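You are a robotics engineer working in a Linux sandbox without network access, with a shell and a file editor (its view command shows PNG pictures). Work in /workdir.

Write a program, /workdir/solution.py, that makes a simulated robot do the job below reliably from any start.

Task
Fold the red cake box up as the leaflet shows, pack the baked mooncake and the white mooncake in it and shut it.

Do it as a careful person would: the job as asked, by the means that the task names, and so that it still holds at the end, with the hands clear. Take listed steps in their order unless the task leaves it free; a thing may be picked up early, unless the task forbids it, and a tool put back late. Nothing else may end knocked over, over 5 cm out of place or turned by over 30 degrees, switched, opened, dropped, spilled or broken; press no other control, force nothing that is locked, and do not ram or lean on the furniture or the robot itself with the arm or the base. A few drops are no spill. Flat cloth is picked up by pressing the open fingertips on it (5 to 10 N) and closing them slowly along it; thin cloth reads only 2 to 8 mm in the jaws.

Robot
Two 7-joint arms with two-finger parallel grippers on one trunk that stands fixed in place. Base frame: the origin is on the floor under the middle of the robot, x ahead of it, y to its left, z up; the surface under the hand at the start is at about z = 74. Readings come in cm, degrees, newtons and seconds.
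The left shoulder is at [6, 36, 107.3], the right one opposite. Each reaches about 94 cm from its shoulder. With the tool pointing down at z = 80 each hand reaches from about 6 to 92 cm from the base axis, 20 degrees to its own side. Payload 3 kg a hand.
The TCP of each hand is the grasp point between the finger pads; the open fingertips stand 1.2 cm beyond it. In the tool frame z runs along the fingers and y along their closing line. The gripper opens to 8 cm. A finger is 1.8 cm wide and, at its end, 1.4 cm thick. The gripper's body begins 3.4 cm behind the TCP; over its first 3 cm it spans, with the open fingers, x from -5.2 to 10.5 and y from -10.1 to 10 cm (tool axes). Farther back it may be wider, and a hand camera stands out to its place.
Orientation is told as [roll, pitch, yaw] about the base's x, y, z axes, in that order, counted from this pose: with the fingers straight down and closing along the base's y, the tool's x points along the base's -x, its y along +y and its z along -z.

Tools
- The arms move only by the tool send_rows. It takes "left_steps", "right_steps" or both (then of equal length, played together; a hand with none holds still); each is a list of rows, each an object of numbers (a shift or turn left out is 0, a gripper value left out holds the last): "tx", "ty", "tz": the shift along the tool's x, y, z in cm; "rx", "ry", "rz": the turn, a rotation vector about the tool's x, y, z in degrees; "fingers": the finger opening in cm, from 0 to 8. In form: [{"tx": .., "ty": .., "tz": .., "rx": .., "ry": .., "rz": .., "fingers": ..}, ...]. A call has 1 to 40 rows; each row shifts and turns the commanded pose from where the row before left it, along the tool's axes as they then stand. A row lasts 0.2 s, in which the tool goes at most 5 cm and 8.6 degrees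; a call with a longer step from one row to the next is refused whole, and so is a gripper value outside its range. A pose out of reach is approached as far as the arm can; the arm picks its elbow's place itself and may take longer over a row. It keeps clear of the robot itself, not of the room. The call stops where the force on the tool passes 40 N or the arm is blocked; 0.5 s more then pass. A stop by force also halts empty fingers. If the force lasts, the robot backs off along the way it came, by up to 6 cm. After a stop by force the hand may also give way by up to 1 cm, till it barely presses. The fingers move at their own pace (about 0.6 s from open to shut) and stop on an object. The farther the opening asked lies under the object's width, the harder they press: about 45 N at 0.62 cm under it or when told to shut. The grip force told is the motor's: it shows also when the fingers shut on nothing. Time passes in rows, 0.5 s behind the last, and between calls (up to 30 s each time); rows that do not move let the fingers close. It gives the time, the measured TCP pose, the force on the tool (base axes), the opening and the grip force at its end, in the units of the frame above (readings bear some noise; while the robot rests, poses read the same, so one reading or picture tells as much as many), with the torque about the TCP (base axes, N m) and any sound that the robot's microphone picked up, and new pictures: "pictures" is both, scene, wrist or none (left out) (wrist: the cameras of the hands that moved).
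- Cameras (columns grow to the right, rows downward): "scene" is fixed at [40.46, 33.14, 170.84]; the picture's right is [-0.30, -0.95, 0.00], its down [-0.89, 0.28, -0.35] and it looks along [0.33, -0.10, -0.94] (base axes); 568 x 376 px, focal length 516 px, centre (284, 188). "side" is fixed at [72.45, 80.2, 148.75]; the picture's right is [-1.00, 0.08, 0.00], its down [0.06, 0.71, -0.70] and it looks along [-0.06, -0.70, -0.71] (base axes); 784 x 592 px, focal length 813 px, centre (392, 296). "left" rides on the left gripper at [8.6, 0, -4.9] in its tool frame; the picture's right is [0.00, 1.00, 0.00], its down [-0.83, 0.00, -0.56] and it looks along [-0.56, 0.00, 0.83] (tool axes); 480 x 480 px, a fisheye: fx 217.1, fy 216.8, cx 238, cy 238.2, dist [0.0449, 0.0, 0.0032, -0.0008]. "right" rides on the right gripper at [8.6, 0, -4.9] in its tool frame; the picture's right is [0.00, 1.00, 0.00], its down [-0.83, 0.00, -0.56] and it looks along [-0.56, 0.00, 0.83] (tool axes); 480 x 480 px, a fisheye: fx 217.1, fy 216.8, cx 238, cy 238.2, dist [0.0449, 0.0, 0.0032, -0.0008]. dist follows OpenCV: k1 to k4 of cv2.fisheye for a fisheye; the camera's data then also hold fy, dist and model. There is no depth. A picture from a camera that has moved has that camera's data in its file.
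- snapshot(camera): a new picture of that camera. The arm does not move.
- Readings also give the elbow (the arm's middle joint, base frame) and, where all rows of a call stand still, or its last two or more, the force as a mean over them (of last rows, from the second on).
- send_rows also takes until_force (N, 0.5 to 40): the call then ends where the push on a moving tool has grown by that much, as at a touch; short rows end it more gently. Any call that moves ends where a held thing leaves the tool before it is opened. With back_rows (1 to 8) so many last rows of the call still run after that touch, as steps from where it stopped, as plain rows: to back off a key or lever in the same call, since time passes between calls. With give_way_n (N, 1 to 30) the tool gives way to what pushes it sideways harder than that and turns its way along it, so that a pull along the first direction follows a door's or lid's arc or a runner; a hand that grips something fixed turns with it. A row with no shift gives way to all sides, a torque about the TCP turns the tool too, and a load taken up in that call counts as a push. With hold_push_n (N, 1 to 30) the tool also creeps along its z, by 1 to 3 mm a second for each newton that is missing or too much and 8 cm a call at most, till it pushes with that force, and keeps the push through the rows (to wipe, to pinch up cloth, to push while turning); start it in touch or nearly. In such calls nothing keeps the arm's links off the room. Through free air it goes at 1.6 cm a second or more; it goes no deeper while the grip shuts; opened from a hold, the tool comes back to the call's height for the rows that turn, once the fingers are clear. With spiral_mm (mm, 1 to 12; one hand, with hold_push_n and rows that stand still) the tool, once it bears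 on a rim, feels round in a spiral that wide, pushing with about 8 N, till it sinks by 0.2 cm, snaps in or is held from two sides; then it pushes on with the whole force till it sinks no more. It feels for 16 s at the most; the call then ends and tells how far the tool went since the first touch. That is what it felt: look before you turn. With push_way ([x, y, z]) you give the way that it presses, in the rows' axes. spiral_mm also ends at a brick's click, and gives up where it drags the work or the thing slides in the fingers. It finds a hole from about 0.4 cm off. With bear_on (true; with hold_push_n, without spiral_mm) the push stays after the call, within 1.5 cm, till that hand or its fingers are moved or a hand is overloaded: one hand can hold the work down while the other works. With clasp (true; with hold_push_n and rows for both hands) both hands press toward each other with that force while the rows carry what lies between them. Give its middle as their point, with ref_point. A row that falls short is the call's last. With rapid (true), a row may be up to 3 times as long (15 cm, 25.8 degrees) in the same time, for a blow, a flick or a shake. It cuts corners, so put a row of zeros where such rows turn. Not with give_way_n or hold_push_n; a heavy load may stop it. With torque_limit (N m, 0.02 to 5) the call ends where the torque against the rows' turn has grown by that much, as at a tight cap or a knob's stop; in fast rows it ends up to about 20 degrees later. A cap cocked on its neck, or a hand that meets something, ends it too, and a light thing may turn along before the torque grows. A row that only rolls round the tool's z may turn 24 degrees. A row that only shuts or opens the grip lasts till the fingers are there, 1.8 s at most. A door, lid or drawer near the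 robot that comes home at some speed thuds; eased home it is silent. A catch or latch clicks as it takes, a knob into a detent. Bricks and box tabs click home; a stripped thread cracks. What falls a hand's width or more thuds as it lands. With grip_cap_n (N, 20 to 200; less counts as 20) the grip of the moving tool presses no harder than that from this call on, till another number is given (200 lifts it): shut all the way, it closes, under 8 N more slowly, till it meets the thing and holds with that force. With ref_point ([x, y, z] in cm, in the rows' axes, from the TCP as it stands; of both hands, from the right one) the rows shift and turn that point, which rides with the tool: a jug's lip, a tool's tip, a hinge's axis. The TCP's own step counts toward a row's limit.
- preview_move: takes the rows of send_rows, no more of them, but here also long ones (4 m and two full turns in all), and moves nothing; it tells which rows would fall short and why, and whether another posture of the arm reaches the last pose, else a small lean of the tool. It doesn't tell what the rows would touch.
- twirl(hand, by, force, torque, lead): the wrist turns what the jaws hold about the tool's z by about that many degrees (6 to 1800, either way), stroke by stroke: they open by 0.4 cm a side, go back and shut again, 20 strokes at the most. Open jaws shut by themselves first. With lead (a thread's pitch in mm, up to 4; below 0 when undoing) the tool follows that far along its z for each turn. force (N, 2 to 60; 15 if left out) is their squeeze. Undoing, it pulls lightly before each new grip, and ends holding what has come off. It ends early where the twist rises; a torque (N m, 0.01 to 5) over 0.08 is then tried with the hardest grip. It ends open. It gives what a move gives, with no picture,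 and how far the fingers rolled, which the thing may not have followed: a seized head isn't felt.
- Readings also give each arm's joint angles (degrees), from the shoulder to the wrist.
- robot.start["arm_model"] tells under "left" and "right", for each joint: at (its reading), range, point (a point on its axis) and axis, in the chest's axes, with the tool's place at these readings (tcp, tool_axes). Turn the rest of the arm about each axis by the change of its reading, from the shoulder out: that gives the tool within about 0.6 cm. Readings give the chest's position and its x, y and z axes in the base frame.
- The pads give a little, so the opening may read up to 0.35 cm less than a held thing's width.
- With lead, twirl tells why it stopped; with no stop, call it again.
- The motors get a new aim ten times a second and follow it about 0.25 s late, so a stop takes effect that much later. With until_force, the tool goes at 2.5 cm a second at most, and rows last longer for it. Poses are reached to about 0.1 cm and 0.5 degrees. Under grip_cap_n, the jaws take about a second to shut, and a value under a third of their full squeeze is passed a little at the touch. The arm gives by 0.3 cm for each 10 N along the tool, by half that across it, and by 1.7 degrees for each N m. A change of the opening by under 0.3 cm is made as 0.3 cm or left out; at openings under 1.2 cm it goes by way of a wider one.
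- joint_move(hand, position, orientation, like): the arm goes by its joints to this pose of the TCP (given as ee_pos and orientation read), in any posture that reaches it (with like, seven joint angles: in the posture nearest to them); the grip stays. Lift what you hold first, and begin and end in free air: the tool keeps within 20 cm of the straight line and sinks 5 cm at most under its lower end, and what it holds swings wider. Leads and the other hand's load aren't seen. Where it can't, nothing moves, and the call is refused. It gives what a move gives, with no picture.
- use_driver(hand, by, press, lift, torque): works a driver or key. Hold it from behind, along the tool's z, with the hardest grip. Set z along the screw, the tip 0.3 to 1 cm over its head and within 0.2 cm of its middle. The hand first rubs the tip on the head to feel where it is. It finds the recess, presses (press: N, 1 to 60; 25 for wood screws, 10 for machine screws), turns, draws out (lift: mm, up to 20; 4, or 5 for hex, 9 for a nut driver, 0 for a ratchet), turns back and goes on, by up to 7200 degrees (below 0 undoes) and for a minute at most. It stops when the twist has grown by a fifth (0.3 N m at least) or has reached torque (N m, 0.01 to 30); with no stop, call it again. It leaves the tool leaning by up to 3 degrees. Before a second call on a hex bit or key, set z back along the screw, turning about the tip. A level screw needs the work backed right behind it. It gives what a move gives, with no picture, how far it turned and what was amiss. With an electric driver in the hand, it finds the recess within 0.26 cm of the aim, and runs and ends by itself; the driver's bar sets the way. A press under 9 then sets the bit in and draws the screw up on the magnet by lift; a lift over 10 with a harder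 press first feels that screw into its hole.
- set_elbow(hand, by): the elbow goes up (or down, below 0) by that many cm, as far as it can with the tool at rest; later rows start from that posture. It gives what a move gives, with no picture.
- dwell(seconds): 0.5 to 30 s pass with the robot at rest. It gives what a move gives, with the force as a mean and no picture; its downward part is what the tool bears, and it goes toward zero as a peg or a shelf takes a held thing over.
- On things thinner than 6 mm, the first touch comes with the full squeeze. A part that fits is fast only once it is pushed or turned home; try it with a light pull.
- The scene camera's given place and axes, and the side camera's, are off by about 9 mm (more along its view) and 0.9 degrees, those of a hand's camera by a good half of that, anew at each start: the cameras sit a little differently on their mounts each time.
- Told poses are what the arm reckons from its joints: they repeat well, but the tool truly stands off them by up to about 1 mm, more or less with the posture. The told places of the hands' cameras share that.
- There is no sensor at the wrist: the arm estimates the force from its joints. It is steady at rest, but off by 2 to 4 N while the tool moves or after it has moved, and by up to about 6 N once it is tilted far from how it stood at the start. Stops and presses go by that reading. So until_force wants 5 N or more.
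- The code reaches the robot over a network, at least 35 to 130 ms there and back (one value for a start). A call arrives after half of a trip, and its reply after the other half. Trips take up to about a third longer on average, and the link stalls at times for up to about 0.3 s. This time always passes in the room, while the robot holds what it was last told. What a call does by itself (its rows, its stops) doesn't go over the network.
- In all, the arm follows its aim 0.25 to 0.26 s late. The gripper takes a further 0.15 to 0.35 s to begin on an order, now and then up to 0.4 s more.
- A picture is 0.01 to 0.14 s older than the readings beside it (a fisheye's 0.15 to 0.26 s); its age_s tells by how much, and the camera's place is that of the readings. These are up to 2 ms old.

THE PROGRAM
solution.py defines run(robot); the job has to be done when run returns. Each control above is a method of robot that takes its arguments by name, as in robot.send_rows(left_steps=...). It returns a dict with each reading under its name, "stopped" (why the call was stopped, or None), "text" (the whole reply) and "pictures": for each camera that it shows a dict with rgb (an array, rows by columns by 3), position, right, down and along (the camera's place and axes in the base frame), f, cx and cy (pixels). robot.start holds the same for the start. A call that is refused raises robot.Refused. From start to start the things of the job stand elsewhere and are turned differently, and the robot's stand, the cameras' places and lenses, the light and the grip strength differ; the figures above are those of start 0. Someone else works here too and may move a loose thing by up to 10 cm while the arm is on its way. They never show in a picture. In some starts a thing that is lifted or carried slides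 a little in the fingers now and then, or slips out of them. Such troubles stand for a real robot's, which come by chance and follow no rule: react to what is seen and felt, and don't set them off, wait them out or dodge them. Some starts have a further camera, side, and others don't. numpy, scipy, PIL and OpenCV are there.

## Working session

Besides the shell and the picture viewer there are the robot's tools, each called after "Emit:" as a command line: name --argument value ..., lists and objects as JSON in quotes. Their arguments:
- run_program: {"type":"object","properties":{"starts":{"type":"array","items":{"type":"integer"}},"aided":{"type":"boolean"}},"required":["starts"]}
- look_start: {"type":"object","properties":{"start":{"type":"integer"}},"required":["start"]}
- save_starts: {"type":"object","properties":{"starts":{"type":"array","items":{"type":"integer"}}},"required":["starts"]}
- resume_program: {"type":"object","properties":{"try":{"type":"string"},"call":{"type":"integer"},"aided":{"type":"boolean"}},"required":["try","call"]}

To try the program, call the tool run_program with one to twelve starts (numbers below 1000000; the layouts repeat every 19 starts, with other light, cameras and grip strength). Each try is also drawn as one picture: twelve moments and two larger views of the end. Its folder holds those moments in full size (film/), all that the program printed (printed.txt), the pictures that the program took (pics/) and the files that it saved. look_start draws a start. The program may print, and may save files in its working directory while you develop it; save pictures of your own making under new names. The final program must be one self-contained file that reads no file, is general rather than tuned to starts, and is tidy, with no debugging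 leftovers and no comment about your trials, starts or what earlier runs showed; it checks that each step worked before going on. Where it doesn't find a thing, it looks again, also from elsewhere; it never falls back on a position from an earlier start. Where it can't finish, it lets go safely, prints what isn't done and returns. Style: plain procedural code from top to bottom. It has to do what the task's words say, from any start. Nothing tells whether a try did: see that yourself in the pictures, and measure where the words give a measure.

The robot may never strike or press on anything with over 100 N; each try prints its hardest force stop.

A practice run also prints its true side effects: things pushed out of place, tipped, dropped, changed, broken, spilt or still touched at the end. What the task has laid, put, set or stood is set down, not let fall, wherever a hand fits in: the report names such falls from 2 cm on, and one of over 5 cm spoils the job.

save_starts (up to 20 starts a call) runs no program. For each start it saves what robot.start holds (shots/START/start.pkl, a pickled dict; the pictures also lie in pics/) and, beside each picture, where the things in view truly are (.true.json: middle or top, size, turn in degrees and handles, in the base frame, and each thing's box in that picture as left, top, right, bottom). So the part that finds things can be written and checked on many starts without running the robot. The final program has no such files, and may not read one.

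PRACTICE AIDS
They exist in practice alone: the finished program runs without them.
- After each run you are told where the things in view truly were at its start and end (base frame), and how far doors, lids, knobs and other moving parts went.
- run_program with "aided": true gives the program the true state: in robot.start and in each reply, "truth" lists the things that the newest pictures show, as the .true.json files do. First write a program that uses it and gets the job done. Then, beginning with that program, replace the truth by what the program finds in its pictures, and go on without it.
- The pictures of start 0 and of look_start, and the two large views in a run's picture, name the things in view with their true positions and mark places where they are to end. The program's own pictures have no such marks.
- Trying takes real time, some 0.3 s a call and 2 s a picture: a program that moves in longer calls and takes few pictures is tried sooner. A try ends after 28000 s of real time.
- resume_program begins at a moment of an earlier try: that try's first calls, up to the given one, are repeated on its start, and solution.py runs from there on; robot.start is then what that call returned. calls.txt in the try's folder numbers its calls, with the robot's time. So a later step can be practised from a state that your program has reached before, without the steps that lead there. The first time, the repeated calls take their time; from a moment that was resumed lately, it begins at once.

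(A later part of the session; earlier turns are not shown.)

```bash
cd /workdir; ls; ls s w; wc -l s/* w/*.py
```

```text
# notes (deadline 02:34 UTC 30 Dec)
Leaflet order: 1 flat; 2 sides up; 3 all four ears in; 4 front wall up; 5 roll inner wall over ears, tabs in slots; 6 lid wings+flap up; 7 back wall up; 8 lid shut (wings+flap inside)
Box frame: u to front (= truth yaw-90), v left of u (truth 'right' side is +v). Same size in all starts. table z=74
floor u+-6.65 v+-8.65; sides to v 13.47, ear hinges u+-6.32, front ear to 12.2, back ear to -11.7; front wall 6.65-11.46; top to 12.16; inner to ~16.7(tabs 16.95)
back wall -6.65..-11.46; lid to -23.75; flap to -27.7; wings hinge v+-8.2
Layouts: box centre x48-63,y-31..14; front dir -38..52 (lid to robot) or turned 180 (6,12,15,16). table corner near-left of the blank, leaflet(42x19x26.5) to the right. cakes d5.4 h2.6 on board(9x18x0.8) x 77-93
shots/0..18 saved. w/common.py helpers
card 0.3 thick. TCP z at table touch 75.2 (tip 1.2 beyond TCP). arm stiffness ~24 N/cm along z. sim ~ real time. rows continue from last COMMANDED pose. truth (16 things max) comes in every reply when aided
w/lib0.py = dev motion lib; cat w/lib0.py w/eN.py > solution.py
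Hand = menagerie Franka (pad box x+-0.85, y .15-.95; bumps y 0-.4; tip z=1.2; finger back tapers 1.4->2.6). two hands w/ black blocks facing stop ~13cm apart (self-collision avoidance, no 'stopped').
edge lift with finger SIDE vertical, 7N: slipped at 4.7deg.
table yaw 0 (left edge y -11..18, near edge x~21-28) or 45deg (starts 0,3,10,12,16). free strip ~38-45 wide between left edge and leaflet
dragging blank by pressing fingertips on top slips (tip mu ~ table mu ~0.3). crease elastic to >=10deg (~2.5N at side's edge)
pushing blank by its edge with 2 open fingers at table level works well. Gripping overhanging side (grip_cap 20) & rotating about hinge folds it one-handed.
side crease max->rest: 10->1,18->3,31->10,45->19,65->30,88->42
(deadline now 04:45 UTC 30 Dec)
110->53, 135->69 (hard stop ~135), pressed 18N:142->77, 28N:145->82, 32N:147->84 (ears bend back -11). no time creep, repeating doesn't add.
two-handed side overfold works (w/e5.py): hold floor 15N at far side lean 15, pusher lean 20, hands' long axis along u
pics
runs
s
shots
solution.py
start0
w
s:
a_head.py
b_see.py

w:
all.png
avg.pkl
blank.png
cal.pkl
common.py
dev.py
e1.py
e2.py
e3.py
e4.py
e5.py
e6.py
e7.py
f1.py
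f10.py
f11.py
f12.py
f13.py
f14.py
f15.py
f16.py
f17.py
f18.py
f19.py
f2.py
f20.py
f21.py
f22.py
f23.py
f3.py
f4.py
f5.py
f6.py
f7.py
f8.py
f9.py
g1.py
h2.py
h3.py
kin.py
leaf.png
lib0.py
lib1.py
mk.sh
mont.py
ops.py
t1.py
t2.py
t3.py
t4.py
v.png
vt.py
   90 s/a_head.py
  173 s/b_see.py
   17 w/common.py
   39 w/dev.py
   30 w/e1.py
   34 w/e2.py
   23 w/e3.py
   27 w/e4.py
   41 w/e5.py
   42 w/e6.py
   35 w/e7.py
   43 w/f1.py
   32 w/f10.py
   38 w/f11.py
   18 w/f12.py
   30 w/f13.py
   34 w/f14.py
   23 w/f15.py
   68 w/f16.py
   55 w/f17.py
   56 w/f18.py
   78 w/f19.py
    6 w/f2.py
   78 w/f20.py
   49 w/f21.py
   75 w/f22.py
   67 w/f23.py
   28 w/f3.py
   14 w/f4.py
   17 w/f5.py
   29 w/f6.py
   28 w/f7.py
   16 w/f8.py
   34 w/f9.py
   17 w/g1.py
   29 w/h2.py
   13 w/h3.py
   46 w/kin.py
  103 w/lib0.py
  172 w/lib1.py
   14 w/mont.py
   70 w/ops.py
   11 w/t1.py
   13 w/t2.py
   17 w/t3.py
   13 w/t4.py
    9 w/vt.py
 1994 total
```

```bash
cd /workdir; cat s/a_head.py; cat s/b_see.py
```

```text
"""Folds the red cake box as its leaflet shows, packs the two mooncakes and shuts the lid.

Lengths are in cm and angles in degrees. The box's own frame has its origin in the middle of the floor panel,
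u toward the front wall and v across. Flat panels get their first lift where they overhang the table's left edge.
"""
import cv2
import numpy as np
from scipy.optimize import least_squares
from scipy.spatial.transform import Rotation as Rot

Z = np.array([0.0, 0.0, 1.0])
DOWN = np.diag([-1.0, 1.0, -1.0])
HANDS = ('left', 'right')
SIGN = {'left': 1, 'right': -1}
OTHER = {'left': 'right', 'right': 'left'}
TIP, FINGER_HALF, FINGER_THICK = 1.2, 0.87, 1.4
BODY_CORNER = np.array([-5.1, 0.0, -4.55])
STIFFNESS = 33.0

CARD, FLOOR_U, FLOOR_V, WALL, LID, SKIRT = 0.3, 6.65, 8.65, 4.82, 12.29, 3.95
EAR_U, WING_U, WING_V, FLAP_U = 6.32, -19.0, 8.2, -23.75
CAKE_RADIUS, CAKE_HEIGHT, BOARD = 2.7, 2.6, 0.8


def both_sides(half):
    return half + [(a, -b) for a, b in reversed(half)]


# Each panel: its parent, a point on its crease, the way it points when flat, and its outline on the flat blank.
PANELS = {
    'floor': (None, (0, 0), (1, 0), both_sides([(-6.65, 8.65), (6.65, 8.65)])),
    'front': ('floor', (6.65, 0), (1, 0), both_sides([(6.65, 8.65), (11.46, 8.65)])),
    'top': ('front', (11.46, 0), (1, 0), both_sides([(11.46, 8.3), (12.16, 8.3)])),
    'inner': ('top', (12.16, 0), (1, 0), both_sides([(12.16, 8.3), (16.7, 8.15), (16.7, 6.4), (16.95, 6.4),
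                                                     (16.95, 3.2), (16.7, 3.2)])),
    'back': ('floor', (-6.65, 0), (-1, 0), both_sides([(-6.65, 8.5), (-11.46, 8.5)])),
    'lid': ('back', (-11.46, 0), (-1, 0), both_sides([(-11.46, 8.2), (-23.75, 8.2)])),
    'flap': ('lid', (-23.75, 0), (-1, 0), both_sides([(-23.75, 7.7), (-27.7, 6.6)])),
}
for sign in (1, -1):
    for name, parent, crease, way, shape in (
            ('side', 'floor', (0, 8.65), (0, 1), [(-6.32, 8.65), (-6.32, 13.47), (6.32, 13.47), (6.32, 8.65)]),
            ('front ear', ('side', sign), (6.32, 0), (1, 0),
             [(6.32, 8.95), (6.32, 13.3), (10.3, 13.3), (12.2, 12.3), (12.2, 8.95)]),
            ('back ear', ('side', sign), (-6.32, 0), (-1, 0),
             [(-6.32, 8.95), (-6.32, 13.3), (-10.0, 13.3), (-11.7, 12.4), (-11.7, 8.95)]),
            ('wing', 'lid', (0, 8.2), (0, 1),
             [(-23.0, 8.2), (-21.6, 12.15), (-16.6, 12.15), (-14.6, 11.2), (-13.0, 9.8), (-11.9, 8.2)])):
        mirror = np.array([1, sign])
        PANELS[name, sign] = parent, crease * mirror, way * mirror, shape * mirror

S = {}


class Trouble(Exception):
    pass


def unit(v):
    v = np.asarray(v, float)
    return v / np.linalg.norm(v)


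def sin(deg):
    return np.sin(np.radians(deg))


def cos(deg):
    return np.cos(np.radians(deg))


def heading(deg):
    return np.array([cos(deg), sin(deg), 0.0])


def bearing(v):
    return np.degrees(np.arctan2(v[1], v[0]))


def wrap(deg):
    return (deg + 180) % 360 - 180


def rot(axis, deg):
    return Rot.from_rotvec(unit(axis) * np.radians(deg)).as_matrix()


def sweep(first, last, step):
    """Evenly spaced values after the first, up to the last."""
    return np.linspace(first, last, int(np.ceil(abs(last - first) / step)) + 1)[1:]


# ---------------------------------------------------------------- seeing

def eye(view, mount=None):
    """The camera's place and axes, put right by the shift and turn that were found for its mount."""
    mount = S['mounts'].get(view['camera'], np.zeros(6)) if mount is None else mount
    axes = np.column_stack([view['right'], view['down'], view['along']])
    return view['position'] + axes @ mount[:3], axes @ Rot.from_rotvec(np.radians(mount[3:])).as_matrix()


def colours(view, places, height=0.0):
    """What the picture shows at a grid of places (x, y) at that height over the table. Black where it shows none."""
    origin, axes = eye(view)
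    x, y, z = np.moveaxis((np.insert(places, 2, S['table'] + height, axis=-1) - origin) @ axes, -1, 0)
    radius = np.hypot(x, y) + 1e-9
    angle = np.arctan2(radius, z)
    if view.get('model') == 'fisheye':
        scale = angle * np.polyval([*view['dist'][::-1], 1], angle ** 2) / radius
        seen = angle < np.radians(60)
    else:
        scale, seen = 1 / np.maximum(z, 1e-6), z > 0
    column = np.where(seen, view['cx'] + view['f'] * scale * x, -9)
    row = view['cy'] + view.get('fy', view['f']) * scale * y
    picture = cv2.GaussianBlur(np.float32(view['rgb']), (0, 0), 0.7)
    return cv2.remap(picture, np.float32(column), np.float32(row), cv2.INTER_LINEAR)


def grid(middle, half, step):
    ticks = np.arange(-half, half, step)
    return np.stack(np.meshgrid(middle[0] + ticks, middle[1] + ticks), -1)


def is_red(rgb):
    r, g, b = np.moveaxis(rgb, -1, 0)
    return (r > 25) & (g < 0.6 * r) & (b > 0.68 * g)


def is_wood(rgb):
    r, g, b = np.moveaxis(rgb, -1, 0)
    return (g > 0.65 * r) & (b < 0.78 * g) & (g < r) & (r > 50)


def rim(shape):
    """Points all round an outline, and the way it runs at each."""
    corners = np.insert(np.asarray(shape, float), 2, CARD / 2, axis=1)
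    points, runs = [], []
    for a, b in zip(corners, np.roll(corners, -1, 0)):
        n = max(1, round(np.linalg.norm(b - a) / 0.4))
        points += [a + (b - a) * (i + 0.5) / n for i in range(n)]
        runs += [unit(b - a)] * n
    return corners, np.array(points), np.array(runs)


RIMS = {name: rim(panel[3]) for name, panel in PANELS.items()}


def model(state):
    """The box as it stands in this state: each panel's corners, and points on all rims with their runs and faces."""
    frames, corners, points, runs, faces = {}, [], [], [], []
    for name, (parent, crease, way, _) in PANELS.items():
        if parent is None:
            R, t = rot(Z, state['yaw']), np.array([state['x'], state['y'], S['table']])
        else:
            pivot, turn = np.array([*crease, CARD / 2]), rot(np.cross([*way, 0], Z), state[name])
            R, t = frames[parent]
            R, t = R @ turn, t + R @ (pivot - turn @ pivot)
        frames[name] = R, t
        corners.append(RIMS[name][0] @ R.T + t)
        points.append(RIMS[name][1] @ R.T + t)
        runs.append(RIMS[name][2] @ R.T)
        faces.append(np.tile(R[:, 2], (len(points[-1]), 1)))
    return corners, np.vstack(points), np.vstack(runs), np.vstack(faces)


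def shadow(origin, points):
    """Where the lines of sight through these points meet the table's plane."""
    return origin[:2] + (points[:, :2] - origin[:2]) * ((origin[2] - S['table']) / (origin[2] - points[:, 2:]))


def silhouette(origin, corners, places):
    """The box's shadow from that eye, drawn on a grid of places."""
    mask = np.zeros(places.shape[:2], np.uint8)
    step = places[0, 1, 0] - places[0, 0, 0]
    for panel in corners:
        polygon = np.int32((shadow(origin, panel) - places[0, 0]) / step * 16)
        cv2.fillPoly(mask, [polygon], 1, shift=4)
        cv2.polylines(mask, [polygon], True, 1, max(1, round(0.2 / step)), shift=4)
    return mask


def edge_marks(view, state, reach):
    """Looks across the model's silhouette for the edge of the red card, as far as reach to each side."""
    origin, axes = eye(view)
    corners, points, runs, faces = model(state)
    flat = shadow(origin, points)
    normals = (shadow(origin, points + 0.1 * runs) - flat) @ [[0, 1], [-1, 0]]
    normals /= np.linalg.norm(normals, axis=1, keepdims=True) + 1e-9
    places = grid(flat.mean(0), 40, 0.1)
    mask = silhouette(origin, corners, places)

    def covered(shift):
        cell = np.clip(np.int32(np.round((flat + shift * normals - places[0, 0]) / 0.1)), 0, len(mask) - 1)
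        return mask[cell[:, 1], cell[:, 0]] > 0

    outward = (covered(-0.35) & covered(-0.7) & ~covered(0.35) & ~covered(0.7)).astype(float)
    outward -= covered(0.35) & covered(0.7) & ~covered(-0.35) & ~covered(-0.7)
    index = np.flatnonzero(outward)
    flat, normals = flat[index], normals[index] * outward[index, None]
    thickness = np.abs(np.sum((shadow(origin, points[index] + CARD / 2 * faces[index]) - flat) * normals, 1))
    offsets = np.arange(-reach - 0.5, reach + 0.51, 0.1)
    rgb = colours(view, flat[:, None] + (thickness[:, None] + offsets)[..., None] * normals[:, None])
    redness, red = rgb @ [1, -2, 1], is_red(rgb)
    fall = (redness[:, :-2] - redness[:, 2:])[:, 3:-3]
    score = (fall * (red[:, :-8] & ~red[:, 8:] & (rgb[:, 8:].sum(-1) > 0)))[:, 1:-1]
    best = np.argmax(score, 1) + 1
    a, b, c = (fall[np.arange(len(fall)), best + k] for k in (-1, 0, 1))
    found = offsets[best + 4] + 0.1 * np.clip((c - a) / np.maximum(4 * b - 2 * a - 2 * c, 1e-6), -1, 1)
    good = score.max(1) > 4
    rays = (np.insert(flat + found[:, None] * normals, 2, S['table'], axis=1) - origin) @ axes
    return index[good], normals[good], rays[good], np.sum(rgb.sum(-1).min(1) > 0)


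def fit_box(views, state, free=(), cameras=(), reaches=(1.5, 0.8, 0.4, 0.4)):
    """Fits the box's place, the named creases and the named cameras' mounts to the pictures.

    Gives the new state and the share of the silhouette that agrees with it in the worst picture."""
    keys = ['x', 'y', 'yaw', *free]
    expected = np.array([state[k] for k in free])

    def unpack(values):
        mounts = dict(zip(cameras, values[len(keys):].reshape(-1, 6)))
        return {**state, **dict(zip(keys, values))}, mounts

    def misses(values):
        guess, mounts = unpack(values)
        points, result = model(guess)[1], []
        for view, (index, normals, rays, _) in zip(views, marks):
            origin, axes = eye(view, mounts.get(view['camera']))
            result.append(np.sum((shadow(origin, points[index]) - shadow(origin, origin + rays @ axes.T)) * normals, 1))
        return result

    def errors(values):
        return np.concatenate(misses(values) + [0.004 * (values[3:len(keys)] - expected), 0.1 * values[len(keys):]])

    values = np.concatenate([[state[k] for k in keys]] + [S['mounts'].get(c, np.zeros(6)) for c in cameras])
    for reach in reaches:
        marks = [edge_marks(view, state, reach) for view in views]
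        values = least_squares(errors, values, loss='cauchy', f_scale=reach / 4, x_scale='jac', max_nfev=15).x
        state, mounts = unpack(values)
        S['mounts'].update(mounts)
    return state, min(np.sum(np.abs(m) < 0.2) / max(mark[3], 60) for m, mark in zip(misses(values), marks))


def search_box(view, state, middle):
    """The place and turn in which the box, folded as in this state, best covers a red patch of the picture."""
    origin = eye(view)[0]
    places = grid(middle, 55, 0.5)
    red = cv2.morphologyEx(np.uint8(is_red(colours(view, places))), cv2.MORPH_OPEN, np.ones((3, 3)))
    count, labels, stats, _ = cv2.connectedComponentsWithStats(red)
    best = 0, state
    for label in [k for k in range(1, count) if 120 < stats[k, cv2.CC_STAT_AREA] / 4 < 1600]:
        patch = labels == label
        centre = places[patch].mean(0)
        for yaw in range(-180, 180, 5):
            guess = {**state, 'x': centre[0], 'y': centre[1], 'yaw': yaw}
            for _ in range(3):
                mask = silhouette(origin, model(guess)[0], places) > 0
                overlap = np.sum(mask & patch) / np.sum(mask | patch)
                best = max(best, (overlap, dict(guess)), key=lambda pair: pair[0])
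                if mask.any():
                    guess['x'], guess['y'] = [guess['x'], guess['y']] + centre - places[mask].mean(0)
    return best
```

```bash
cd /workdir; cat w/lib1.py; cat w/kin.py; cat w/ops.py; cat w/dev.py
```

```text
import numpy as np
import cv2
from scipy.optimize import least_squares
from scipy.spatial.transform import Rotation as Rot

Z = np.array([0.0, 0.0, 1.0])
DOWN = np.diag([-1.0, 1.0, -1.0])
HANDS = ('left', 'right')
SIGN = {'left': 1, 'right': -1}
OTHER = {'left': 'right', 'right': 'left'}
TIP, FINGER_HALF, FINGER_THICK, FINGER_TAPER = 1.2, 0.87, 1.4, 0.26
STIFFNESS = 33.0
CARD = 0.3
FLOOR_U, FLOOR_V, WALL, EAR_U = 6.65, 8.65, 4.82, 6.32
LID_U, FLAP_U, WING_V, WING_U, SKIRT = -11.46, -23.75, 8.2, -19.0, 3.95
S = {}


class Trouble(Exception):
    pass


def unit(v):
    v = np.asarray(v, float)
    return v / np.linalg.norm(v)


def sin(deg):
    return np.sin(np.radians(deg))


def cos(deg):
    return np.cos(np.radians(deg))


def rot(axis, deg):
    return Rot.from_rotvec(unit(axis) * np.radians(deg)).as_matrix()


def measured(hand):
    r = S['reply']
    turn = Rot.from_euler('xyz', r[hand + '_orientation'], degrees=True).as_matrix()
    return np.array(r[hand + '_ee_pos'], float), turn @ DOWN


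def force(hand):
    return np.array(S['reply'][hand + '_wrist_force'], float)


def stance(camera, toward=None, lean=0.0):
    """Tool axes of a hand that points down, its camera to one side and its top leaning toward another."""
    x = unit(np.asarray(camera, float) * [1, 1, 0])
    upright = np.column_stack([x, np.cross(-Z, x), -Z])
    return upright if toward is None else rot(np.cross(Z, toward), lean) @ upright


def tip_corners(R, width):
    return np.array([[x * FINGER_HALF, y * (width / 2 + t), TIP]
                     for x in (-1, 1) for y in (-1, 1) for t in (0, FINGER_THICK)]) @ R.T


def rows_for(hand, way, step, turn):
    p, R = S['aim'][hand]
    rows = []
    for point in way:
        q, Q = np.asarray(point[0], float), point[1]
        spin = Rot.from_matrix(R.T @ Q).as_rotvec()
        n = max(1, int(np.ceil(max(np.linalg.norm(q - p) / step, np.degrees(np.linalg.norm(spin)) / turn) - 1e-6)))
        shift = (q - p) / n
        for _ in range(n):
            row = dict(zip(('tx', 'ty', 'tz', 'rx', 'ry', 'rz'), map(float, (*R.T @ shift, *np.degrees(spin / n)))))
            if len(point) > 2:
                row['fingers'] = float(point[2])
            p, R = p + shift, R @ Rot.from_rotvec(spin / n).as_matrix()
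            rows.append((row, p, R))
    return rows


def move(ways, step=4.5, turn=8.3, **options):
    """Runs each hand through its poses (position, axes[, opening]). Gives True if no stop ended it early."""
    rows = {h: rows_for(h, way, step, turn) for h, way in ways.items()}
    count = max(map(len, rows.values()))
    for r in rows.values():
        r += [({'tx': 0.0}, *r[-1][1:])] * (count - len(r))
    for i in range(0, count, 40):
        steps = {h + '_steps': [x[0] for x in r[i:i + 40]] for h, r in rows.items()}
        S['reply'] = reply = S['robot'].send_rows(**steps, **options)
        note(reply)
        whole = not reply['stopped']
        for h, r in rows.items():
            S['aim'][h] = p, R = r[i:i + 40][-1][1:]
            q, Q = measured(h)
            load = np.linalg.norm(force(h))
            astray = np.linalg.norm(q - p) > 0.4 + load / 16 or Rot.from_matrix(R.T @ Q).magnitude() > np.radians(2 + load / 6)
            if reply['stopped'] or astray:
                print('  !', h, reply['stopped'], q - p, np.degrees(Rot.from_matrix(R.T @ Q).as_rotvec()), extra(reply))
                S['aim'][h] = q, Q
                whole = False
        if not whole:
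            return False
    return True


def go(hand, way, **options):
    return move({hand: way}, **options)


def wrist_angle(hand, p, R):
    """The camera's bearing, counted within the wrist's range, and the tool's lean as a rotation vector."""
    k = np.cross(-Z, R[:, 2])
    size = np.linalg.norm(k)
    lean = k / size * np.arctan2(size, -R[2, 2]) if size > 1e-9 else np.zeros(3)
    x = Rot.from_rotvec(-lean).apply(R[:, 0])
    reach = p[:2] - [6, 36 * SIGN[hand]]
    middle = np.degrees(np.arctan2(reach[1], reach[0])) + 180 - 45 * SIGN[hand]
    return (np.degrees(np.arctan2(x[1], x[0])) - middle + 180) % 360 - 180 + middle, lean


def route(hand, q, Q, width, clear=10.0):
    """Up to a height over the table, across with the wrist turning the way that it can, and down to the pose."""
    p, R = S['aim'][hand]
    low = S['table'] + clear
    a, b = np.array([p[0], p[1], max(p[2], low)]), np.array([q[0], q[1], max(q[2], low)])
    (first, lean0), (last, lean1) = wrist_angle(hand, a, R), wrist_angle(hand, b, Q)
    n = int(abs(last - first) / 41) + 1
    way = [(a, R)] if a[2] > p[2] else []
    for t in np.arange(1, n + 1) / n:
        bearing = first + (last - first) * t
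        lean = Rot.from_rotvec(lean0 + (lean1 - lean0) * t).as_matrix()
        way.append((a + (b - a) * t, lean @ stance([cos(bearing), sin(bearing), 0]), width))
    return way + ([(q, Q, width)] if b[2] > q[2] else [])


def travel(hand, q, Q, width, clear=10.0):
    if not go(hand, route(hand, q, Q, width, clear)):
        if S['reply']['stopped'] or np.linalg.norm(S['aim'][hand][0] - q) > 1.5 or not go(hand, [(q, Q)]):
            raise Trouble('the %s hand could not get to its place' % hand)


def at(a, b, z=0.0):
    centre, u, v = S['box']
    return centre + a * u + b * v + z * Z


def shifted(hand, shift):
    p, R = S['aim'][hand]
    return p + shift, R


def over(point, R, width):
    """The TCP's place at which the lowest edge of the fingertips is at the point."""
    corners = tip_corners(R, width)
    low = corners[corners[:, 2] < corners[:, 2].min() + 0.02]
    return point - low.mean(0)


def hold(hand, point, R, width, newtons, clear=10.0):
    p = over(point + CARD * Z, R, width)
    travel(hand, p + 0.8 * Z, R, width, clear)
    go(hand, [(p - newtons / STIFFNESS * Z, R)], step=0.4)
    missing = newtons - force(hand)[2]
    if missing > 3:
        go(hand, [shifted(hand, -min(missing, 15) / STIFFNESS * Z)])


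def pusher(hinge, out, length, angle, lean, grab=1.6):
    """The pose at which both fingers bear on the outside of a panel that stands at that angle."""
    R = stance(out, out, lean)
    radial, normal = out * cos(angle) + Z * sin(angle), out * sin(angle) - Z * cos(angle)
    edge = hinge + length * radial + grab * (R[:, 2] if angle < 90 - lean else -radial)
    edge += (CARD / 2 + 2 * FINGER_HALF * (max(0, -sin(angle + lean)) if angle > 90 else 0)) * normal
    return edge - TIP * R[:, 2] + FINGER_HALF * R[:, 0], R


def chain(hand, joints):
    """Points and axes of the arm's joints, and the tool's pose, at these joint angles (base frame)."""
    model, chest = S['arms'][hand], S['chest']
    R, t, points, axes = np.eye(3), chest, [], []
    for point, axis, turn in zip(model['point'], model['axis'], np.asarray(joints) - model['at']):
        points.append(R @ point + t)
        axes.append(R @ axis)
        R = R @ rot(axis, turn)
        t = points[-1] - R @ point
    return np.array(points), np.array(axes), R @ model['tcp'] + t, R @ np.transpose(model['tool_axes'])


def swivel(hand, points):
    """How far the elbow is swung outward about the line from the shoulder to the wrist, in degrees."""
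    line = unit(points[5] - points[0])
    outward = unit(np.cross(Z, line)) * SIGN[hand]
    elbow = points[3] - points[0]
    return np.degrees(np.arctan2(elbow @ outward, elbow @ np.cross(line, outward) * SIGN[hand]))


def posture(hand, p, R, swing):
    """Joint angles that bring the tool to the pose with the elbow swung outward by that much, and the miss."""
    limits = np.array(S['arms'][hand]['range']) + [4, -4]

    def errors(joints):
        points, _, q, Q = chain(hand, joints)
        return np.r_[q - p, 20 * Rot.from_matrix(Q @ R.T).as_rotvec(), 0.01 * (swivel(hand, points) - swing), 0.001 * joints[[0, 2]]]

    seed = np.array([0, 10, 0, 120, 0, 50, -45.0])
    fit = least_squares(errors, seed, bounds=limits.T, max_nfev=60)
    return fit.x, np.linalg.norm(fit.fun[:6])


def best_posture(hand, p, R):
    lean = -R[:, 2] @ unit(np.cross(Z, p - S['chest'] - [6, 36 * SIGN[hand], 0])) * SIGN[hand]
    return posture(hand, p, R, max(np.degrees(np.arcsin(lean)), 0) + 8)


def settle(hand, p, R):
    joints, miss = best_posture(hand, p, R)
    turn = Rot.from_matrix(R @ DOWN.T).as_euler('xyz', degrees=True)
    S['reply'] = S['robot'].joint_move(hand=hand, position=list(map(float, p)), orientation=list(map(float, turn)), like=list(map(float, joints)))
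    note(S['reply']); print('   jm', joints, '%.2f' % miss, extra(S['reply']), S['reply']['clock'])
    S['aim'][hand] = p, R


def ear_peg(end, side, angle, R):
    """Where the shut fingers stand to hold an ear at that angle."""
    c, u, v = S['box']
    along, normal = end * u * cos(angle) - side * v * sin(angle), end * u * sin(angle) + side * v * cos(angle)
    height = np.interp(angle, [20, 100], [1.7, 3.0])
    radius = np.interp(angle, [10, 60, 90, 150], [5.5, 4.2, 3.8, 3.3])
    gap = CARD / 2 + FINGER_HALF * abs(normal @ v) + np.interp(angle, [20, 90], [1.4, 1.9]) * abs(normal @ u)
    tip = at(end * EAR_U, side * (FLOOR_V + 0.15 * height), height) + radius * along + gap * normal
    return tip - TIP * R[:, 2], R


def reachable_camera(hand, p, choices):
    """Of these ways for the camera to face, the one nearest to the middle of the wrist's range."""
    reach = p[:2] - [6, 36 * SIGN[hand]]
    middle = np.degrees(np.arctan2(reach[1], reach[0])) + 180 - 45 * SIGN[hand]
    return max(choices, key=lambda d: d @ [cos(middle), sin(middle), 0])


def grip_wall(hand, hinge, angle, camera=None, lean=0.0, reach=2.0, press=15):
    """Takes a panel that stands on this hand's side of the box from above, and bears down on it."""
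    c, u, v = S['box']
    out = SIGN[hand] * v
    camera = reachable_camera(hand, hinge, (u, -u)) if camera is None else camera
    R = rot(np.cross(Z, out), 90 - angle) @ stance(camera, camera, lean)
    radial = out * cos(angle) + Z * sin(angle)
    p = hinge + reach * radial - TIP * R[:, 2]
    travel(hand, p + 4 * radial, R, 3.6, 8.5)
    go(hand, [(p, R)], step=1.5)
    go(hand, [(p, R, 0.0)] * 5, grip_cap_n=40)
    go(hand, [(p - press / STIFFNESS * radial, R)], step=0.3)


def let_go(hand, width=3.6):
    p, R = measured(hand)
    go(hand, [(p, R)] + [(p, R, width)] * 4 + [(p - 4.5 * R[:, 2], R)], step=1.5)


def fold_ears():
    for worker in HANDS:
        c, u, v = true_box(); side = SIGN[worker]; holder = OTHER[worker]
        grip_wall(holder, at(0, -side * FLOOR_V, 0.15), 77); st('hold')
        R = stance(side * v, side * v, 15)
        for end in (1, -1):
            travel(worker, ear_peg(end, side, -28, R)[0], R, 0, 8.5)
            go(worker, [ear_peg(end, side, a, R) for a in np.linspace(-28, 30, 7)[1:]]); st('30')
            go(worker, [ear_peg(end, side, a, R) for a in np.linspace(30, 90, 7)[1:]]); st('90')
            go(worker, [ear_peg(end, side, a, R) for a in np.linspace(90, 160, 8)[1:]]); st('160')
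            go(worker, [ear_peg(end, side, a, R) for a in np.linspace(160, 70, 8)[1:]])
            go(worker, [shifted(worker, 4 * Z)]); st('rest')
        let_go(holder); st('free')


def slide_box(hand, centre, turn):
    """Slides the box that the hand grips to a new middle while turning it by that many degrees."""
    c, u, v = S['box']
    p, R = S['aim'][hand]
    n = int(max(abs(turn) / 6, np.linalg.norm(centre - c) / 2)) + 1
    way = [(c + (centre - c) * t + rot(Z, turn * t) @ (p - c), rot(Z, turn * t) @ R) for t in np.arange(1, n + 1) / n]
    done = go(hand, way)
    S['box'] = centre, rot(Z, turn) @ u, rot(Z, turn) @ v
    return done


def roller(a, z, tilt, width, across, camera):
    """The pose at which the inner edge of the rear fingertip is at (a, z), the jaws closing along the box."""
    c, u, v = S['box']
    R = stance(camera, u, tilt)
    return at(a, across, z) + width / 2 * (u * cos(tilt) - Z * sin(tilt)) - TIP * R[:, 2], R, width

np.set_printoptions(precision=2, suppress=True, linewidth=200)
def note(r):
    t = r.get('truth')
    if t:
        for x in (t['things'] if isinstance(t, dict) and 'things' in t else t): S.setdefault('T', {})[x['name']] = x
def extra(r):
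    return ' / '.join(l for l in r['text'].split('\n') if not l.startswith(('left_', 'right_', 'chest', 'clock', 'stops so', 'left joints', 'right joints')))
def angles():
    return {n[13:]: t['now'] for n, t in S['T'].items() if 'now' in t and abs(t['now']) > 0.5}
def true_box():
    b = S['T']['red cake box']; a = b['yaw'] - 90
    u = np.array([cos(a), sin(a), 0]); v = np.array([-u[1], u[0], 0])
    v = v * S.get('flip', 1)
    S['box'] = np.array([b['centre'][0], b['centre'][1], 74.0]), u, v
    return S['box']
def begin(robot):
    S.update(robot=robot, reply=robot.start, table=74.0)
    S['aim'] = {h: measured(h) for h in HANDS}
    note(robot.start)
    S['arms'] = robot.start.get('arm_model') or ARM13; S['chest'] = np.array(robot.start['chest position'])
    if 'red cake box' not in S.get('T', {}): note(robot.snapshot(camera='side'))
    true_box()
def st(tag=''):
    S.setdefault('last', {}); c, u, v = S['box']; r = S['reply']; o = '%s t%.0f' % (tag, r['clock'])
    for h in HANDS:
        p = measured(h)[0] - c; F = force(h)
        if p[2] < 24: o += ' |%s %.2f %.2f %.2f F %.0f %.0f %.0f w%.1f g%.0f' % (h[0], p @ u, p @ v, p[2], F @ u, F @ v, F[2], r[h + '_grip_width'], r[h + '_gripper_force'])
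    b = S['T']['red cake box']; d = b['centre'] - c
    print(o, '|box %.1f %.1f %.1f y%.0f t%.0f' % (d @ u, d @ v, d[2], b['yaw'], b['tilt']), ' '.join('%s=%.0f' % (''.join(w[0] for w in k.split()), a) for k, a in sorted(angles().items()) if abs(S.setdefault('last', {}).get(k, 0) - a) > 0.7), extra(r))
    S['last'].update({k: a for k, a in angles().items() if abs(S['last'].get(k, 0) - a) > 0.7})
def snap(cam='side'):
    r = S['robot'].snapshot(camera=cam); note(r); return r
ARM13 = {'left': {'at': [38.82, -0.58, 10.87, 122.21, 0.22, 58.25, 49.7], 'range': [[-164.0, 164.0], [-99.0, 99.0], [-164.0, 164.0], [6.0, 174.0], [-164.0, 164.0], [-33.0, 179.0], [-209.0, 119.0]], 'point': [[6.0, 36.0, 0.0], [6.0, 36.0, 0.0], [5.75, 36.2, 31.6], [11.09, 29.91, 31.68], [35.06, 1.7, 18.56], [35.06, 1.7, 18.56], [40.77, -5.03, 7.88]], 'axis': [[0.0, 0.0, -1.0], [0.6269, 0.7791, 0.0], [0.0079, -0.0063, -1.0], [0.7625, 0.6469, 0.0019], [-0.5516, 0.6486, 0.5245], [0.7612, 0.6485, -0.0014], [-0.0002, 0.0025, 1.0]], 'slides': [False, False, False, False, False, False, False], 'tcp': [40.77, -5.05, -2.12], 'tool_axes': [[-1.0, -0.0022, -0.0002], [-0.0022, 1.0, -0.0025], [0.0002, -0.0025, -1.0]]}, 'right': {'at': [-3.66, -41.28, 4.37, 163.82, 3.48, 57.51, -2.35], 'range': [[-164.0, 164.0], [-99.0, 99.0], [-164.0, 164.0], [6.0, 174.0], [-164.0, 164.0], [-33.0, 179.0], [-209.0, 119.0]], 'point': [[6.0, -36.0, 0.0], [6.0, -36.0, 0.0], [-14.8, -34.67, 23.75], [-8.59, -34.44, 29.17], [28.19, -35.37, 15.43], [28.19, -35.37, 15.43], [36.96, -35.7, 4.72]], 'axis': [[0.0, 0.0, 1.0], [0.0639, 0.998, 0.0], [-0.6584, 0.0421, 0.7515], [0.0065, 0.9987, -0.0503], [0.842, -0.0326, -0.5385], [0.0393, 0.9992, 0.0009], [-0.0016, 0.001, -1.0]], 'slides': [False, False, False, False, False, False, False], 'tcp':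 [36.95, -35.69, -5.28], 'tool_axes': [[-1.0, -0.0018, 0.0016], [-0.0018, 1.0, 0.001], [-0.0016, 0.001, -1.0]]}}
def arms():
    r = S['reply']
    for h in HANDS:
        j = np.array(r[h + '_joint angles']); pts, ax, p, R = chain(h, j)
        print('    ', h, np.round(j).astype(int), 'elbow', np.round(pts[3]).astype(int), 'wrist', np.round(pts[5]).astype(int), 'swivel %.0f' % swivel(h, pts))
```

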